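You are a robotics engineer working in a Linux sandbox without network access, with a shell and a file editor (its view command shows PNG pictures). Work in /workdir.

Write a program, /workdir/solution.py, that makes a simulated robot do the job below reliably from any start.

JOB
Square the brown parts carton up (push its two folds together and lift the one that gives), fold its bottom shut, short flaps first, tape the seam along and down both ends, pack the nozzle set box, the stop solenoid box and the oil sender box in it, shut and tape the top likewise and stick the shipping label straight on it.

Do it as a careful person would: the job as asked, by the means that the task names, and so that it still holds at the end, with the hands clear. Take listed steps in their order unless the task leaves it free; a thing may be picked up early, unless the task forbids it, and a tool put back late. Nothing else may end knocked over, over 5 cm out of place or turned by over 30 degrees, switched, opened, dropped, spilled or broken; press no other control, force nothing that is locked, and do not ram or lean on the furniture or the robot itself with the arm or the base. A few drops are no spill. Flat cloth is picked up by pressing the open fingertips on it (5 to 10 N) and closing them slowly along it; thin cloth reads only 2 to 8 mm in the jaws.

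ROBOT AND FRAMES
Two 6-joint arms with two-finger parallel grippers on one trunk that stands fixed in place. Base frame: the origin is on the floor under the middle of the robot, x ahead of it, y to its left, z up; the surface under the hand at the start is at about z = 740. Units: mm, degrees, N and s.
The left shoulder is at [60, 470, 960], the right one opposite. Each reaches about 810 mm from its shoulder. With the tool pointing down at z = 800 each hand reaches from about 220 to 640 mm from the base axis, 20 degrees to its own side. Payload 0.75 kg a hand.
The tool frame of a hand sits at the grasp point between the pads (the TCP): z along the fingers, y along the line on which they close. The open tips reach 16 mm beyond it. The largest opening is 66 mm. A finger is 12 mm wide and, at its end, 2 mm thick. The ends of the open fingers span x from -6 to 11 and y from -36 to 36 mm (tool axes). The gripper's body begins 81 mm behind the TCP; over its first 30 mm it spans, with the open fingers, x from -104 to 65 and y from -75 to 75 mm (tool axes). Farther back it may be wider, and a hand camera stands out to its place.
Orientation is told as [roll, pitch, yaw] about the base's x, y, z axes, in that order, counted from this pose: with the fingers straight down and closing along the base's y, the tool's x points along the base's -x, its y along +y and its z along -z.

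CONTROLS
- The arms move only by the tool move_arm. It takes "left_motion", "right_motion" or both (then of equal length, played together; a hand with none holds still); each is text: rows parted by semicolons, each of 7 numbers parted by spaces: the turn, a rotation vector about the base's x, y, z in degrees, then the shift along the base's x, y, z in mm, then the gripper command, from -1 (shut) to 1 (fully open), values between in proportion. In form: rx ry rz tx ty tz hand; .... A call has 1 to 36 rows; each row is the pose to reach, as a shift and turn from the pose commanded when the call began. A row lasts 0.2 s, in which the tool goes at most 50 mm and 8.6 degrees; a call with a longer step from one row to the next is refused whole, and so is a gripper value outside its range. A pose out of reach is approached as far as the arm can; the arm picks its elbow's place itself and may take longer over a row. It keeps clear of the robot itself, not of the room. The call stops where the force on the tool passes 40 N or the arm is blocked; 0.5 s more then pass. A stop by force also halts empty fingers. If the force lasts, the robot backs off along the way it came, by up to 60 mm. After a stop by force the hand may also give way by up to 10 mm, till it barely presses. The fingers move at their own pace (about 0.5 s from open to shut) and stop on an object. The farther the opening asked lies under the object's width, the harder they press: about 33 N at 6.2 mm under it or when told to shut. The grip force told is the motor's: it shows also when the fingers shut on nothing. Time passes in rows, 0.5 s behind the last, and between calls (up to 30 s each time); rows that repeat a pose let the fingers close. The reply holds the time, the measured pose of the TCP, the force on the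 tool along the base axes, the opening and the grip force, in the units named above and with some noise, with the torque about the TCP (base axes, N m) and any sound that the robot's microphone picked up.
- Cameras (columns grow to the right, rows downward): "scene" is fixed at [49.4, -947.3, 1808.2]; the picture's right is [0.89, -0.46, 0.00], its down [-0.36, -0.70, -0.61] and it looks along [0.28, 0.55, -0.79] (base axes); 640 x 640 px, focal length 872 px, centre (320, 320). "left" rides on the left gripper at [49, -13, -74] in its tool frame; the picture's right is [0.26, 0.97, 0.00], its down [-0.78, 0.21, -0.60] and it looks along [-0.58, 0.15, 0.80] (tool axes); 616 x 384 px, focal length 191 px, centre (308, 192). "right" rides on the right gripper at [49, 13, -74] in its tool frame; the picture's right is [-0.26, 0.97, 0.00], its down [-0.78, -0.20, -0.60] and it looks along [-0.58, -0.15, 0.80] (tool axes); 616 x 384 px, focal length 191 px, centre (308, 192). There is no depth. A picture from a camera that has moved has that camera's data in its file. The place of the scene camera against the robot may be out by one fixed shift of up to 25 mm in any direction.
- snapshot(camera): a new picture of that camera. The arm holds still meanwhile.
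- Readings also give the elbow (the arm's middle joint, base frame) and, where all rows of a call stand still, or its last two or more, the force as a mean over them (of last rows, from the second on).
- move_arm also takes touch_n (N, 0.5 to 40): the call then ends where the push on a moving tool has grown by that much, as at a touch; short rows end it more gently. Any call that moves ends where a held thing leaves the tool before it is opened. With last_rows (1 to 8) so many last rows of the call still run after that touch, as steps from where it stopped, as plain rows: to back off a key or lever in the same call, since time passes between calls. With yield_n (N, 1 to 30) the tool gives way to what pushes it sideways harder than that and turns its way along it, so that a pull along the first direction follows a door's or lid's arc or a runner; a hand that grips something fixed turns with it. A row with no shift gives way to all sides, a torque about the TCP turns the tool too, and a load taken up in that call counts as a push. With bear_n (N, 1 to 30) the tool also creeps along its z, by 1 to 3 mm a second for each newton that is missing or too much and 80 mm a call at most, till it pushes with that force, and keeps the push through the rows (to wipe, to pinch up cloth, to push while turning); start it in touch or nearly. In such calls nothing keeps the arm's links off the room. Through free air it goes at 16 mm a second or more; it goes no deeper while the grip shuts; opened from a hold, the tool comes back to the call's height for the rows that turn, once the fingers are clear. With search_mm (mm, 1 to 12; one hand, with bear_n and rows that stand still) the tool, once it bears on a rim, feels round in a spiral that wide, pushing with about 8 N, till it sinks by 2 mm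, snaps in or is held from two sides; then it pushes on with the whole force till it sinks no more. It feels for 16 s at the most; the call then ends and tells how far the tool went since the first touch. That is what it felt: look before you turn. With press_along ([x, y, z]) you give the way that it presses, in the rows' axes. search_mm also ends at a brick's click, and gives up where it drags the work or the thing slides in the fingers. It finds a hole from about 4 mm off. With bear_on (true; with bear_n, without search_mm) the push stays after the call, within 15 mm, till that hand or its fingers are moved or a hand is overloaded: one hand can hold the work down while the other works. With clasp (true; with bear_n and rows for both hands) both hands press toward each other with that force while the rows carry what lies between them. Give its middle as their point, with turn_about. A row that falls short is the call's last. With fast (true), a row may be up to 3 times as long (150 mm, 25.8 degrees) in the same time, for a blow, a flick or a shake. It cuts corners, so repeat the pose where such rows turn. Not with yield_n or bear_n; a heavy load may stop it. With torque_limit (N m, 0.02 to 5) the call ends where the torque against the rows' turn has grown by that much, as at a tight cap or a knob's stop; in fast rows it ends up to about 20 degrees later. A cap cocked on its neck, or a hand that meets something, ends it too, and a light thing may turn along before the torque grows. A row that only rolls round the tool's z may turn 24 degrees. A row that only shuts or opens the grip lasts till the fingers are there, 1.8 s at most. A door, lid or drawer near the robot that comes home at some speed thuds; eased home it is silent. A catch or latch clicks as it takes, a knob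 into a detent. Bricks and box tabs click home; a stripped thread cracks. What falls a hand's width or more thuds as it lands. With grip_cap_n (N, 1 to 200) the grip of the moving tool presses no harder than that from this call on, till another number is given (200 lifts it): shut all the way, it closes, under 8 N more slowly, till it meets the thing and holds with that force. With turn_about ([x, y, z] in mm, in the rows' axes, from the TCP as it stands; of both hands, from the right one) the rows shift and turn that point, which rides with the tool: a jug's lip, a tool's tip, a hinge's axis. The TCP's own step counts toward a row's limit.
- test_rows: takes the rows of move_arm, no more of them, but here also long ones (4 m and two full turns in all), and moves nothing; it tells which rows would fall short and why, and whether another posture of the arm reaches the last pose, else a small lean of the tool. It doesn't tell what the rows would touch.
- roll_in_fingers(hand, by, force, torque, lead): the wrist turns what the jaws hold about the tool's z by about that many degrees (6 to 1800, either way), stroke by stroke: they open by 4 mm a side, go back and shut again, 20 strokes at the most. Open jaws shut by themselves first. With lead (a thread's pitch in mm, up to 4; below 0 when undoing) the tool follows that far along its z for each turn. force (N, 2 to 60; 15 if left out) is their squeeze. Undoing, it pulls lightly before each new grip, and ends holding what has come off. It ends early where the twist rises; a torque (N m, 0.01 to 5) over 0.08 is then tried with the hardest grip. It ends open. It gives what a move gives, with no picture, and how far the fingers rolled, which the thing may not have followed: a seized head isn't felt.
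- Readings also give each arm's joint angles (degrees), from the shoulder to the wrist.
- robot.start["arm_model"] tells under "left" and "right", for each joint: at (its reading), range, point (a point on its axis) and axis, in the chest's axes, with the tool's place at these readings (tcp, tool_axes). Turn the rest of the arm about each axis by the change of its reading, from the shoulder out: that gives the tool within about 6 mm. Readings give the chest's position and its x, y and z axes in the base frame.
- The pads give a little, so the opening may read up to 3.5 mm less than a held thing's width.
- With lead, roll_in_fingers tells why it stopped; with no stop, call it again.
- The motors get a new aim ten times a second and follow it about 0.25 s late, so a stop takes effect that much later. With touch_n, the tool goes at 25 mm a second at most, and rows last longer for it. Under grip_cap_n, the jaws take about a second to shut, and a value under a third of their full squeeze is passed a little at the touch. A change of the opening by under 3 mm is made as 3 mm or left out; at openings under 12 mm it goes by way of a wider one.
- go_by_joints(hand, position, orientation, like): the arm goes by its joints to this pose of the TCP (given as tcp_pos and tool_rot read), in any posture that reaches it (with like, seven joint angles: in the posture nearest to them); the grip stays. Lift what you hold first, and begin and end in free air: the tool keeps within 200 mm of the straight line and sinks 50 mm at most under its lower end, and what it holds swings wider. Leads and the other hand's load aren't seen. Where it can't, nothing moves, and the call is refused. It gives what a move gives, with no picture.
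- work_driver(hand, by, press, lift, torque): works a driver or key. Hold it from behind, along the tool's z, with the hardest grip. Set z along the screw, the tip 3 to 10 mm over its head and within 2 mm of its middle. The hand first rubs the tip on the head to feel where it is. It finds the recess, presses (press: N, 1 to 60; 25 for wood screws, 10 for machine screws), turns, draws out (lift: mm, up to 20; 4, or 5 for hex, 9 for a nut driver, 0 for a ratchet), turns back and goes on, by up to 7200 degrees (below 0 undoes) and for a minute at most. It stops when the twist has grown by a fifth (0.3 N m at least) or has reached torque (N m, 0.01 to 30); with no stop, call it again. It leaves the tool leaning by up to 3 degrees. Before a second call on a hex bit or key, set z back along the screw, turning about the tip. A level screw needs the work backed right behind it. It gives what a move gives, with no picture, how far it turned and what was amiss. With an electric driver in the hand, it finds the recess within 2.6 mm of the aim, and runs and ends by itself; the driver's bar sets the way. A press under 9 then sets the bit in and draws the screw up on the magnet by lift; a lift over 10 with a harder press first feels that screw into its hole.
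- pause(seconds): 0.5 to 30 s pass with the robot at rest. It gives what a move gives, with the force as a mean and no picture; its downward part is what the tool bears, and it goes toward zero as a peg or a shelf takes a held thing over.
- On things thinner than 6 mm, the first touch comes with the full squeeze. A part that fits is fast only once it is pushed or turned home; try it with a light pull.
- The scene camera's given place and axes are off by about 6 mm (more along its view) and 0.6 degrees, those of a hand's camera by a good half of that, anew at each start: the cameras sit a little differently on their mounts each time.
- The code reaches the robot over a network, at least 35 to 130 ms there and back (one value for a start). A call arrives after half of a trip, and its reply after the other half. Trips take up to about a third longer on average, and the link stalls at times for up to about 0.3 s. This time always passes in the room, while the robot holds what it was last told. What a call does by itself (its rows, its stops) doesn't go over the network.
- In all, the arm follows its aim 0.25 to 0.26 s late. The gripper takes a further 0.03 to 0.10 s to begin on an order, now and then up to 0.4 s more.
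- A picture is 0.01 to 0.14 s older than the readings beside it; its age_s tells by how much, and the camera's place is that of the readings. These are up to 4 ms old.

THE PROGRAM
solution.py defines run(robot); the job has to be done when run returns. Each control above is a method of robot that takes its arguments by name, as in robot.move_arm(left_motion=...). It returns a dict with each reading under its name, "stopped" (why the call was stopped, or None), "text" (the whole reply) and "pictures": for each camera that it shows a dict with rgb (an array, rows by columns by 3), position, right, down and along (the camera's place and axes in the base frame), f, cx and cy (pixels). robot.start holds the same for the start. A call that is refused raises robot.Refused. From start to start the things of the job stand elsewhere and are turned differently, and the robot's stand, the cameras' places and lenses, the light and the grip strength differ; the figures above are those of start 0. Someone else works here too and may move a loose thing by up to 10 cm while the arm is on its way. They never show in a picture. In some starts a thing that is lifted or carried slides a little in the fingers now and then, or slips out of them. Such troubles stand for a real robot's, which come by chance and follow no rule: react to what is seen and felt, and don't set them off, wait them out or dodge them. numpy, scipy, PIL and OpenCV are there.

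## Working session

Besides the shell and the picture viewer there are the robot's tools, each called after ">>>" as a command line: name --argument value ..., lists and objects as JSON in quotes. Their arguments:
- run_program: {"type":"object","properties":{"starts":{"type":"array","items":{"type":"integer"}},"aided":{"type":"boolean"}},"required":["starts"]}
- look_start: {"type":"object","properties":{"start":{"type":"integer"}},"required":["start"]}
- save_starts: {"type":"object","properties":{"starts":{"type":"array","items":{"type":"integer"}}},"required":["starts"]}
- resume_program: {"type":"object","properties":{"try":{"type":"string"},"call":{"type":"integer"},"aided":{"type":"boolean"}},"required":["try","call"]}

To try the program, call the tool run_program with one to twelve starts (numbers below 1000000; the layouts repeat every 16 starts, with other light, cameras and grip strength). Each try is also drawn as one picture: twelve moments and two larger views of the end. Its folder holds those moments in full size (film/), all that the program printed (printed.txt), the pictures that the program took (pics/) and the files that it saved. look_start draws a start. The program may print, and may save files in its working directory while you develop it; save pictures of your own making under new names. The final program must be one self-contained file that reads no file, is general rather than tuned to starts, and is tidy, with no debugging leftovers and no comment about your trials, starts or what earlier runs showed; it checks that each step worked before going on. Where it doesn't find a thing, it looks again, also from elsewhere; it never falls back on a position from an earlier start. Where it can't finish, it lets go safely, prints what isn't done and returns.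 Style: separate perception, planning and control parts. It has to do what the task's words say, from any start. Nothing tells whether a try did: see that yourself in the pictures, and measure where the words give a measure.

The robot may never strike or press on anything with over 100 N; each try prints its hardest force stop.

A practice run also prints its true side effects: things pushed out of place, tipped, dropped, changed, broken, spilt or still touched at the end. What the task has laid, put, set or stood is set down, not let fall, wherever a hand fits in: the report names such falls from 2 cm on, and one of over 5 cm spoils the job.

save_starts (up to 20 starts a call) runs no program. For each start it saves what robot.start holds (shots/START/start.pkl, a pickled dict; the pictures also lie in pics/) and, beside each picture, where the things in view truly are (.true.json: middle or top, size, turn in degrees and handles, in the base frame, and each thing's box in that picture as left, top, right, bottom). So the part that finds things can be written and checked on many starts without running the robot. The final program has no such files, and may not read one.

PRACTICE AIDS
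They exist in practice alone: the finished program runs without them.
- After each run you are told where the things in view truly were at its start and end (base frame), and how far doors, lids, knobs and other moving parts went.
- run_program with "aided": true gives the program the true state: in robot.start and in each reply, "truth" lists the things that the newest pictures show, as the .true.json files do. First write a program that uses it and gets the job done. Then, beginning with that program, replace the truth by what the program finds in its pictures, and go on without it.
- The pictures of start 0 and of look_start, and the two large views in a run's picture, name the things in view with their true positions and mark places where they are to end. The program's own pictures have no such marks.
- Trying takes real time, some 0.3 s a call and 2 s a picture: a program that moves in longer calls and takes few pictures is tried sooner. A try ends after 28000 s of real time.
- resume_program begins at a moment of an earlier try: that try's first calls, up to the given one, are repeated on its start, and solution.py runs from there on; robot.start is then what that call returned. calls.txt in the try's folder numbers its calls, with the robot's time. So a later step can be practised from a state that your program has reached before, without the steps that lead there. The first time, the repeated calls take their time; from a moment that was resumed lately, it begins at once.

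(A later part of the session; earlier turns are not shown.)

```bash
cd /workdir && ls && wc -l src/*.py && cat src/job.py
```

```text
__pycache__
dev
pics
runs
shots
solution.py
src
start0
   183 src/ctl.py
   146 src/dev.py
   155 src/geo.py
   761 src/job.py
   580 src/plan.py
   525 src/see.py
   165 src/things.py
  2515 total


# ======================================================================================
# The job: getting about and looking, which every step needs
# ======================================================================================

class Unfinished(Exception):
    """The job can't go on."""


def attempts(failure, count=3):
    """Counts the tries at a step, which leaves the loop once it is seen to have worked."""
    yield from range(count)
    raise Unfinished(failure)


class Worker:
    """The robot, and what it knows of the bench."""

    def __init__(self, robot):
        self.rig = Rig(robot)
        self.left, self.right = self.rig.left, self.rig.right
        self.eyes, self.poses, self.doubted = None, {}, set()
        self.taping_place = self.packing_place = self.gun_home = None
        self.tube = self.tipped = self.standing = None
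        self.top = UPRIGHT_TOP
        self.put_down = None

    @property
    def mouth(self):
        return on_bench(self.standing, self.top)

    @property
    def clear_level(self):
        """The height at which the fingertips pass over everything."""
        return self.top + FLAP + 45

    def room(self, but, standing=None):
        """What a hand that goes for this thing has to keep clear of, now or once the carton stands somewhere."""
        standing = self.standing if standing is None else standing
        if standing is None:
            return room_of(self.poses, *(name for name in self.poses if name != but))
        others = (name for name in self.poses if name not in (but, CARTON))
        return room_of(self.poses, *others) + [standing_obstacle(standing)]

    def both(self, pose_of, frame, *steps, **options):
        """Both hands go through poses that mirror each other."""
        self.rig.move(**{hand: [pose_of(frame, hand, *step) for step in steps] for hand in HANDS}, **options)

    def rise(self, *hands):
        low = {hand: raised(hand, self.rig.arms[hand].goal, self.clear_level) for hand in hands
               if self.rig.arms[hand].goal[0][2] < self.clear_level - 5}
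        if low:
            self.rig.move(free=True, **low)

    def hop(self, **poses):
        """Up, across and down to the given poses. A hand that is not named goes to its rest; None keeps it still."""
        poses = {hand: pose for hand, pose in {**REST, **poses}.items() if pose is not None}
        moving = {hand: pose for hand, pose in poses.items()
                  if steps_needed(self.rig.arms[hand].goal, pose, 8, 3) > 1 or pose is not REST[hand]}
        for _ in range(2):
            self.rise(*moving)
            if not moving or self.rig.travel(**{hand: raised(hand, pose, self.clear_level) for hand, pose in moving.items()}):
                break
        low = {hand: pose for hand, pose in moving.items() if pose[0][2] < self.clear_level}
        if low:
            self.rig.move(free=True, **low)

    def check_grip(self, hand, width):
        if not -7 < self.rig.arms[hand].width - width < 11:
            raise Mishap(f"the {hand} hand doesn't hold what it should")

    def lower(self, *hands):
        """Lowers a load till it touches down."""
        self.rig.move(step=5, touch_n=10, **{hand: lifted(self.rig.arms[hand].goal, -130) for hand in hands})

    def let_go(self):
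        """Puts down what is held, opens the hands and draws them back along the fingers."""
        put_down, self.put_down = self.put_down, None
        with contextlib.suppress(Mishap):
            if put_down:
                put_down()
        for hand, arm in self.rig.arms.items():
            with contextlib.suppress(Mishap):
                if arm.p[2] < self.clear_level + 60:
                    self.rig.move(dwell=2, grip_cap_n=200, **{hand: (None, None, min(FULL_OPENING, arm.width + 16))})
                    back = within_reach(hand, arm.p - 110 * arm.R[:, 2] + 10 * Z, arm.R)
                    self.rig.move(step=20, free=True, **{hand: (back, arm.R)})

    @contextlib.contextmanager
    def careful(self):
        """After a mishap the hands let go safely, so that the step can look and try again."""
        try:
            yield
        except Mishap:
            self.let_go()
        self.put_down = None

    def pictures(self, *cameras):
        return [self.eyes.picture(shot) for shot in self.rig.shoot(*cameras)]

    def view(self, **poses):
        self.hop(**{hand: raised(hand, pose, self.clear_level) for hand, pose in poses.items()})

    def look(self, target, finder):
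        """Looks at a place from more and more sides till the finder gives something."""
        pictures = []
        for variant in range(3):
            with self.careful():
                self.view(**side_views(vec(*target), variant))
            pictures += self.pictures(*HANDS, "scene")
            found = finder(pictures)
            if found is not None:
                return found
        return None

    def overview(self, variant):
        shots = []
        for i, poses in enumerate(survey_poses(variant)):
            self.view(**poses)
            shots += self.rig.shoot(*HANDS, *["scene"] * (i % 4 == 0))
        return shots

    def locate(self, name):
        """Finds a thing on the table near where it was last seen, else anywhere."""
        last = self.poses[name]
        pose = self.look((*last[:2], TABLE), lambda pictures: FINDERS[name](pictures, around(last, 180)))
        for variant in attempts(f"the {name} is nowhere to be seen"):
            if pose is None:
                pose = FINDERS[name]([self.eyes.picture(shot) for shot in self.overview(variant)])
            if pose is not None:
                self.poses[name] = pose
                return pose

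    def glance(self, name, *hands):
        """The thing's pose as seen from where the hands hover; None unless it has hardly changed."""
        last = self.poses[name]
        pose = sure(Fit(MODELS[name], last, (8, 8, 5), self.pictures(*hands, "scene")), 0.4)
        return pose if pose is not None and near(pose, last, 15, 12) else None

    def confirm(self, name, *hands):
        """Makes sure that nobody has moved a thing. One that had to be looked for just now is taken to be there."""
        pose = self.glance(name, *hands)
        if pose is None and name not in self.doubted:
            self.doubted.add(name)
            raise Mishap(f"the {name} has been moved")
        self.doubted.discard(name)
        return self.poses[name] if pose is None else pose

    def sees_standing(self, top, guesses):
        found = self.look((*guesses[0][:2], top - 50), lambda pictures: find_standing_carton(pictures, top, guesses))
        if found is not None:
            self.top, self.standing = top, found
        return found is not None

    def see_carton(self, place=None, flaps=None):
        """Finds the standing carton, which may have gone to a place, and each flap to an angle. Gives their angles."""
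        places = [self.standing[:3]] + [place] * (place is not None)
        before = self.standing[3:].clip(None, 90)
        angles = product(*map(set, zip(before, before if flaps is None else flaps)))
        guesses = [vec(*where, *some) for where in places for some in angles]
        if not self.sees_standing(self.top, guesses):
            raise Unfinished("the carton isn't standing where it should")
        return self.standing[3:]


def survey(worker):
    """Finds everything, calibrates the arms and cameras on it, and chooses where to work."""
    for variant in range(3):
        shots = worker.overview(variant)
        eyes = worker.eyes = Eyes(shots)
        eyes.calibrate(shots, [(flat_carton, spot_flat_carton([eyes.picture(shot) for shot in shots]))])
        pictures = [eyes.picture(shot) for shot in shots]
        found = {name: finder(pictures) for name, finder in FINDERS.items()}
        found = {name: pose for name, pose in found.items() if pose is not None}
        if CARTON in found:
            fit = eyes.calibrate(shots, [(MODELS[name], pose) for name, pose in found.items()])
            worker.poses.update(zip(found, fit.values.reshape(-1, 3)))
            if len(worker.poses) == len(FINDERS) and fit.agreement > 0.75:
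                for hand, arm in worker.rig.arms.items():
                    arm.correct(eyes.offsets[hand])
                worker.taping_place, worker.packing_place = taping_place(worker.poses), packing_place(worker.poses)
                return
    raise Unfinished("not all things are seen clearly")


# ======================================================================================
# The job: picking things up and setting them down
# ======================================================================================

def take_box(worker, name, hold):
    hand, rig = hold.hand, worker.rig
    worker.hop(**{hand: raised(hand, box_grip(name, worker.poses[name], hold, 85), 0)})
    pose = worker.poses[name] = worker.confirm(name, hand)
    rig.settle(**{hand: box_grip(name, pose, hold, 35)})
    rig.move(step=12, **{hand: box_grip(name, pose, hold)})
    if norm(rig.arms[hand].lag()) > 9:
        raise Mishap(f"a finger has landed on the {name}")
    rig.move(dwell=3, **{hand: (None, None, 0)})
    worker.check_grip(hand, BOXES[name][2])
    worker.put_down = functools.partial(return_box, worker, name, hold)


def set_box_down(worker, name, spot, hold):
    hand, level, move = hold.hand, hold._replace(roll=0), worker.rig.move
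    move(step=15, **{hand: box_grip(name, spot, level, lift=10, opening=0)})
    move(step=5, **{hand: box_grip(name, spot, level, lift=-4, opening=0)})
    move(dwell=2, **{hand: box_grip(name, spot, level, lift=-1)})
    worker.poses[name], worker.put_down = spot, None
    move(step=20, free=True, **{hand: raised(hand, box_grip(name, spot, level, 85), 0)})


def return_box(worker, name, hold):
    worker.check_grip(hold.hand, BOXES[name][2])
    worker.hop(**{hold.hand: box_grip(name, worker.poses[name], hold._replace(roll=0), lift=40, opening=0)})
    set_box_down(worker, name, worker.poses[name], hold)


def move_box(worker, name, spot_cost):
    """Carries a box to the spot on the table that costs least."""
    for _ in attempts(f"the {name} can't be moved", 6):
        room = worker.room(name)
        hold, spot = plan_carry(name, worker.poses[name], room, spot_cost)
        with worker.careful():
            take_box(worker, name, hold)
            worker.rig.move(step=25, free=True, **{hold.hand: carrying_way(name, worker.poses[name], spot, hold, room)})
            worker.check_grip(hold.hand, BOXES[name][2])
            set_box_down(worker, name, spot, hold)
        if near(worker.locate(name), spot, 20, 180) and hold.hand == "left":
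            return


def grab_gun(worker):
    """Picks the gun up by its handle."""
    move, arm = worker.rig.move, worker.right
    worker.hop(right=gun_grip(handy(worker.poses[GUN]), 130))
    pose = worker.poses[GUN] = worker.confirm(GUN, "right")
    if worker.gun_home is None:
        worker.gun_home = pose
    move(right=gun_grip(handy(pose), 45), step=15, free=True)
    worker.rig.settle(right=gun_grip(handy(pose), 45))
    move(right=gun_grip(handy(pose)), step=10, free=True)
    move(right=(None, None, 0), dwell=5)
    worker.check_grip("right", GUN_HANDLE_WIDTH)
    worker.put_down = functools.partial(lay_gun, worker, pose)
    move(right=(arm.p + 150 * Z, None), step=15, free=True)


def lay_gun(worker, spot):
    move, arm, pose = worker.rig.move, worker.right, handy(spot)
    worker.check_grip("right", GUN_HANDLE_WIDTH)
    worker.hop(right=gun_grip(pose, lift=130, opening=0))
    move(right=gun_grip(pose, lift=40, opening=0), step=15, free=True)
    worker.check_grip("right", GUN_HANDLE_WIDTH)
    move(right=gun_grip(pose, lift=-4, opening=0), step=5)
    move(right=(None, None, 50), dwell=3)
    worker.poses[GUN], worker.put_down = pose, None
    move(right=(arm.p + 15 * Z, None), step=10)
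    move(right=(arm.p + 130 * Z, None), step=20, free=True)


def move_gun(worker, spot):
    for _ in attempts("the tape gun can't be moved"):
        with worker.careful():
            grab_gun(worker)
            lay_gun(worker, spot)
        if near(worker.locate(GUN), spot, 30, 22):
            return


def clear_space(worker, space):
    """Also moves the boxes that would be hard to get at once the carton stands beside them."""
    for name in sorted(BOXES, key=lambda name: -worker.poses[name][1]):
        pose, later = worker.poses[name], worker.room(name, worker.packing_place)
        if in_the_way(name, pose, space) or packing_hold(name, pose, later)[1] > 40:
            move_box(worker, name, parking_cost(name, space, later))
    if in_the_way(GUN, worker.poses[GUN], space):
        move_gun(worker, gun_parking(worker.poses[GUN], space))


# ======================================================================================
# The job: squaring the carton up
# ======================================================================================

def slide_flat_carton(worker):
    """Makes room, and slides the flat carton to where both hands can get at its folds."""
    rig, arms, place = worker.rig, worker.rig.arms, squaring_place(worker.poses)
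    for attempt in attempts("the flat carton doesn't slide to its place", 8):
        start, tolerance = worker.poses[CARTON], 8 * 1.2 ** attempt
        clear_space(worker, np.vstack([squaring_space(start, place), work_space(worker.taping_place, worker.packing_place)]))
        if near(start, place, tolerance, tolerance / 2.5):
            return
        ways, end = sliding_stroke(start, place, worker.room(CARTON))
        with worker.careful():
            worker.hop(**{hand: raised(hand, lifted(way[0], 130), 0) for hand, way in ways.items()})
            worker.confirm(CARTON, *ways)
            rig.move(free=True, **{hand: lifted(way[0], 12) for hand, way in ways.items()})
            depths = {hand: rig.press(hand, way[0], -Z, 4) for hand, way in ways.items()}
            rig.move(step=15, dwell=2, **{hand: [lifted(pose, -depths[hand]) for pose in way] for hand, way in ways.items()})
            rig.move(step=5, dwell=1, **{hand: (arms[hand].goal[0] + 0.8 * arms[hand].lag() * (1, 1, 0),) for hand in ways})
            rig.move(step=10, free=True, **{hand: (arms[hand].p + 15 * Z,) for hand in ways})
            worker.poses[CARTON] = end
        worker.locate(CARTON)


def crack_open(worker, carton, height):
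    """Pushes the folds together and lifts the one that gives. It only gives to a push right on the creases."""
    move, poses = worker.rig.move, dict(left=fold_stop(carton, -110, 0), right=fold_lifter(carton, 0, -12, 0))
    worker.hop(**{hand: lifted(pose, 70) for hand, pose in poses.items()})
    worker.confirm(CARTON, *HANDS)
    move(free=True, **{hand: lifted(pose, 10) for hand, pose in poses.items()})
< truncated lines 329-452 >
...      worker.put_down = None
            move(right=upright_grip(goal, 125, 32), step=25, free=True)
        if worker.sees_standing(UPRIGHT_TOP, [vec(*goal, *OPEN)]):
            return
        if not see_tipped(worker, worker.tipped):
            raise Unfinished("the carton has fallen over")


# ======================================================================================
# The job: folding the flaps
# ======================================================================================

def fold_ends(worker):
    """Pushes both short flaps in and creases them against their walls; by those, draws the carton to its place."""
    gap = 29 if worker.top == UPRIGHT_TOP else 0
    pinch = 3 + 0.9 * gap, -30, gap
    for attempt in attempts("the short flaps don't stay folded", 4):
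        mouth, goal = worker.mouth, on_bench(worker.taping_place, worker.top)
        with worker.careful():
            worker.hop(**{hand: end_folder(mouth, hand, -16, 88, 6) for hand in HANDS})
            worker.both(end_folder, mouth, (-16, 45, 6), step=15, free=True)
            worker.both(end_folder, mouth, (10, 40, 60), (28, 30, 60), (38, 10, 60), (38, -28, 60), step=8)
            worker.both(end_folder, mouth, pinch, step=5, dwell=10, grip_cap_n=15)
            worker.both(end_folder, goal, pinch, step=6, swing=2, dwell=15 if gap else 5)
            worker.both(end_folder, goal, (34, -28, 60), dwell=2, grip_cap_n=200)
            worker.both(end_folder, goal, (34, 20, 60), (34, 90, 60), step=20, free=True)
        flaps = worker.see_carton(worker.taping_place, (90, 90, *worker.standing[5:]))
        if min(flaps[:2]) > 55 and near(worker.standing, worker.taping_place, 12 + 6 * attempt, 5 + 2 * attempt):
            return


FOLDING_WAY = (12, 46), (24, 41), (35, 26), (42, 11), (45, -4)
LIFTING_WAY = (-88, 2, 35), (-58, 6, 35), (-45, 34, 30), (-20, 46)


def fold_sides_together(worker):
    mouth = worker.mouth
    worker.hop(**{hand: side_folder(mouth, hand, -25, 92) for hand in HANDS})
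    worker.both(side_folder, mouth, (-25, 46), step=15, free=True)
    worker.both(side_folder, mouth, *FOLDING_WAY, step=7, dwell=10)


def fold_sides_singly(worker):
    """The right hand keeps both short flaps down till the first long one lies over them."""
    move = worker.rig.move
    left, right = (functools.partial(side_folder, worker.mouth, hand) for hand in HANDS)
    worker.hop(left=left(-90, 60, 35), right=right(42, 100, 22, FULL_OPENING))
    move(left=left(*LIFTING_WAY[0]), right=right(42, -16, 22, FULL_OPENING), step=12)
    move(left=[left(*step) for step in LIFTING_WAY[1:] + FOLDING_WAY], step=8)
    move(right=[right(42, 60), right(-90, 60, 35), right(*LIFTING_WAY[0])], step=25, free=True)
    move(right=[right(*step) for step in LIFTING_WAY[1:] + FOLDING_WAY], step=8, dwell=10)


def fold_sides(worker):
    """Creases the long flaps over the short ones. They spring halfway back, and are held down for the tape."""
    for attempt in attempts("the long flaps don't fold"):
        with worker.careful():
            (fold_sides_singly if attempt or worker.top == UPRIGHT_TOP else fold_sides_together)(worker)
            worker.both(side_folder, worker.mouth, (40, 20), (25, 60), (0, 90), step=20, free=True)
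        if min(worker.see_carton(flaps=(90, 90, 45, 45))[2:]) > 22:
            return


def spread_sides(worker):
    """Bends the long flaps outwards, to make room for a hand."""
    for _ in attempts("the long flaps don't stay open"):
        both = functools.partial(worker.both, side_folder, worker.mouth)
        with worker.careful():
            worker.hop(**{hand: side_folder(worker.mouth, hand, 18, 100) for hand in HANDS})
            both((18, 52), step=15, free=True)
            both((-10, 50), (-35, 37), (-48, 12), (-48, -3), (-44, -20), step=8, dwell=10)
            both((-40, 15), (-25, 55), (-15, 110), step=20, free=True)
        if max(worker.see_carton(flaps=(0, 0, -60, -60))[2:]) < -45:
            return


# ======================================================================================
# The job: taping
# ======================================================================================

def take_gun(worker):
    """Picks the gun up and sees how it sits in the hand."""
    grab_gun(worker)
    arm, pictures = worker.right, []
    for poses in gun_showings(worker.mouth):
        worker.check_grip("right", GUN_HANDLE_WIDTH)
        worker.hop(**poses)
        pictures += [picture.relative_to(arm.p, arm.R) for picture in worker.pictures("left", "scene")]
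    slip = find_held_gun(pictures)
    if slip is None:
        raise Mishap("the gun isn't seen in the hand")
    gun = HeldGun(slip)
    worker.put_down = functools.partial(put_gun_down, worker, gun)
    if norm(slip[:3]) > 25 or norm(slip[3:]) > 12:
        raise Mishap("the gun sits badly in the hand")
    return gun


def roll(worker, gun, *steps, **options):
    worker.rig.move(right=[gun.rolling(worker.mouth, *step) for step in steps], **{"step": 5, "swing": 4, **options})
    worker.check_grip("right", GUN_HANDLE_WIDTH)


def tape_far_half(worker, gun):
    """Up the far wall, pressing till the tape is heard to take, and along the seam. The left hand holds both flaps shut."""
    mouth, rig = worker.mouth, worker.rig
    rig.travel(left=seam_holder(mouth, -30, 85))
    rig.move(left=seam_holder(mouth, -30, 50), free=True)
    rig.move(left=seam_holder(mouth, -30, 5), step=8)
    rig.press("left", seam_holder(mouth, -30, 0), -Z, 14)
    roll(worker, gun, (140, 40, 10), (130, -40, 10), step=25, free=True)
    for along in (74, 66, 58):
        roll(worker, gun, (100, -40, 10), (along, -40, 10), (along, -18, 10))
        if rig.heard("rip"):
            break
    roll(worker, gun, *OVER_FAR_EDGE)


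def tape_near_half(worker, gun):
    """With the left hand beside the tape: on along the seam and down the near wall, where a tilt cuts the tape."""
    mouth, rig = worker.mouth, worker.rig
    rig.move(left=[seam_holder(mouth, -35, 15), seam_holder(mouth, -70, 70)], step=15, free=True)
    rig.move(left=[edge_holder(mouth, 150, 70), edge_holder(mouth, 100, 50), edge_holder(mouth, 45, 30)], free=True)
    rig.press("left", edge_holder(mouth, 45, 0), -Z, 14)
    over = gun.through_straight_wrist(mouth, 25, 25)
    rig.move(right=[gun.rolling(mouth, 25, 25, 0), over[0]], step=20, swing=5, free=True)
    rig.move(right=over[1:], step=45, swing=8.1, free=True)
    roll(worker, gun, (32, 22, -55), step=20, free=True)
    roll(worker, gun, *ALONG_NEAR_HALF)
    roll(worker, gun, *ROUND_NEAR_EDGE, step=3)
    roll(worker, gun, *DOWN_NEAR_END, step=4, swing=3)
    roll(worker, gun, (-145, 70, -30), step=20, free=True)
    rig.move(left=edge_holder(mouth, 75, 60), step=20, free=True)


def put_gun_down(worker, gun):
    """Turns the wrist back, if it is turned over, and lays the gun where it was taken from."""
    mouth, move, arm = worker.mouth, worker.rig.move, worker.right
    worker.check_grip("right", GUN_HANDLE_WIDTH)
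    worker.hop(right=None)
    low = 70 - mouth.local(arm.p + arm.R @ gun.roller)[2]
    if low > 10:
        move(right=lifted(arm.goal, low), step=20, free=True)
    if arm.joints[4] < 0:
        over = gun.through_straight_wrist(mouth, -20, 80)
        move(right=over[-1], step=30, swing=5, free=True)
        move(right=over[-2::-1], step=45, swing=8.1, free=True)
        move(right=gun.rolling(mouth, -20, 80, 0), free=True)
    move(right=(arm.goal[0] - 130 * mouth.y, None), free=True)
    lay_gun(worker, worker.poses[GUN])


def is_taped(worker):
    pictures = []
    for poses in tape_views(worker.mouth):
        worker.hop(**poses)
        pictures += worker.pictures(*HANDS, "scene")
        if tape_is_whole(pictures, worker.mouth):
            return True
    return False


def tape_seam(worker):
    for _ in attempts("the tape doesn't cover the seam and both ends", 4):
        worker.locate(GUN)
        with worker.careful():
            gun = take_gun(worker)
            tape_far_half(worker, gun)
            tape_near_half(worker, gun)
            put_gun_down(worker, gun)
        if min(worker.see_carton(flaps=SHUT)[2:]) > 65 and is_taped(worker):
            return


def return_gun(worker):
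    if not near(worker.locate(GUN), worker.gun_home, 30, 22):
        move_gun(worker, worker.gun_home)


# ======================================================================================
# The job: packing
# ======================================================================================

def lower_into_carton(worker, name, hold):
    move, width = worker.rig.move, BOXES[name][2]
    inside = functools.partial(in_carton, name, worker.mouth, hold)
    move(left=box_grip(name, worker.poses[name], hold, lift=40, opening=0), step=15, free=True)
    worker.check_grip("left", width)
    worker.hop(left=inside(190))
    worker.rig.settle(left=inside(150))
    worker.check_grip("left", width)
    if not move(left=[inside(45), inside(10)], step=5, touch_n=16) and worker.left.p[2] > inside(20)[0][2]:
        raise Mishap(f"the {name} meets something on its way in")
    move(left=inside(-4), step=5, dwell=1)
    worker.check_grip("left", width)
    move(left=inside(-2, width + 10), dwell=2)
    worker.put_down = None
    move(left=[inside(45, width + 10), inside(190, width + 10)], step=20, free=True)


def is_packed(worker, name):
    """Looks into the carton, and for the box elsewhere if it isn't seen there."""
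    worker.see_carton()
    worker.hop(left=inside_view(worker.mouth))
    if shows_through(worker.pictures("left", "scene"), worker.mouth, BOXES[name][0]):
        return True
    return (np.abs(worker.mouth.local(vec(*worker.locate(name)[:2], 0))[:2]) < (HALF_LENGTH, HALF_WIDTH)).all()


def pack(name, worker):
    worker.locate(name)
    for _ in attempts(f"the {name} doesn't get into the carton", 5):
        room = worker.room(name)
        if packing_hold(name, worker.poses[name], room)[1] > 45:
            move_box(worker, name, lambda spot: 2 * packing_hold(name, spot, room)[1])
        hold, _ = packing_hold(name, worker.poses[name], room)
        with worker.careful():
            take_box(worker, name, hold)
            lower_into_carton(worker, name, hold)
        if is_packed(worker, name):
            del worker.poses[name]
            return


# ======================================================================================
# The job: the label
# ======================================================================================

def take_label(worker, hold):
    """Pinches the label's free corner and lifts it straight off the feeder."""
    rig = worker.rig
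    worker.hop(left=label_grip(worker.poses[LABEL], LABEL_LEVEL + 20, hold, 60, 30))
    worker.confirm(LABEL)
    grip = functools.partial(label_grip, worker.poses[LABEL], hold=hold)
    rig.settle(left=grip(LABEL_LEVEL, back=30, opening=30))
    rig.move(left=grip(LABEL_LEVEL, opening=30), step=8, free=True)
    rig.settle(left=grip(LABEL_LEVEL, opening=30))
    rig.move(left=(None, None, 0), dwell=4)
    rig.move(left=grip(LABEL_LEVEL + 30), step=3, free=True)
    rig.move(left=grip(LABEL_LEVEL + 110), step=15, free=True)


def aim_label(worker, hold):
    """Holds the label over its place. Gives the pose to aim at for it to land there, however it sits in the fingers."""
    mouth, place = worker.mouth, label_place(worker.mouth)
    hover, pictures = label_grip(place, worker.top + 45, hold), []
    for view in held_label_views(mouth):
        worker.hop(left=None if pictures else hover, right=view)
        worker.rig.settle(left=hover)
        pictures += worker.pictures("right", "scene")
        seen = find_held_label(pictures, place, worker.top + 45, hold.tilt)
        if seen is not None:
            return corrected(place, seen)
    raise Mishap("the label isn't in the hand")


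def press_label(worker, along, opening):
    worker.rig.move(right=label_presser(worker.mouth, along, 10, opening), free=True)
    worker.rig.press("right", label_presser(worker.mouth, along, 0, opening), -Z, 6)


def lay_label(worker, aim, hold):
    """The right hand sticks the far half down, so that the left one can slip out from under the near corner."""
    rig, mouth = worker.rig, worker.mouth
    level = worker.top + label_rest(hold)
    rig.settle(left=label_grip(aim, worker.top + 38, hold))
    rig.move(left=label_grip(aim, level, hold), step=3, dwell=1)
    rig.travel(right=label_presser(mouth, 28, 70, 26))
    press_label(worker, 28, 26)
    rig.move(left=label_grip(aim, level + 3, hold, 0, 10), dwell=3)
    rig.move(left=label_grip(aim, level, hold, 50, 10), step=4)
    worker.hop(right=None)
    for along in (18, 6, -6, -18):
        rig.move(right=lifted(worker.right.goal, 18), step=10, free=True)
        press_label(worker, along, 48)
    rig.move(right=lifted(worker.right.goal, 40), step=10, free=True)


def stick_label(worker):
    for _ in attempts("the label doesn't get on to the carton", 4):
        hold = label_hold(worker.locate(LABEL))
        with worker.careful():
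            take_label(worker, hold)
            lay_label(worker, aim_label(worker, hold), hold)
        worker.see_carton()
        place = label_place(worker.mouth)
        seen = worker.look((*place[:2], worker.top), lambda pictures: find_stuck_label(pictures, place, worker.top))
        if seen is not None:
            if not near(seen, place, 25, 6):
                raise Unfinished("the label has gone on crooked")
            return


# ======================================================================================
# The job, step by step
# ======================================================================================

STEPS = [("find the things", survey),
         ("square the carton up", square_carton),
         ("stand it bottom up", stand_upturned),
         ("fold the bottom's short flaps", fold_ends),
         ("fold the bottom's long flaps", fold_sides),
         ("tape the bottom", tape_seam),
         ("tip the carton over", tip_over),
         ("stand it upright", stand_upright),
         ("open its top", spread_sides),
         *((f"pack the {name}", functools.partial(pack, name)) for name in BOXES),
         ("fold the top's short flaps", fold_ends),
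         ("fold the top's long flaps", fold_sides),
         ("tape the top", tape_seam),
         ("stick the label on", stick_label),
         ("put the tape gun back", return_gun)]


def run(robot):
    worker = Worker(robot)
    for index, (_, step) in enumerate(STEPS):
        try:
            step(worker)
        except Exception as trouble:
            worker.let_go()
            print(f"Stopped: {trouble}. Not done: " + "; ".join(title for title, _ in STEPS[index:]) + ".")
            break
    else:
        print("The carton is packed, taped and labelled.")
    with contextlib.suppress(Mishap):
        worker.hop()
```

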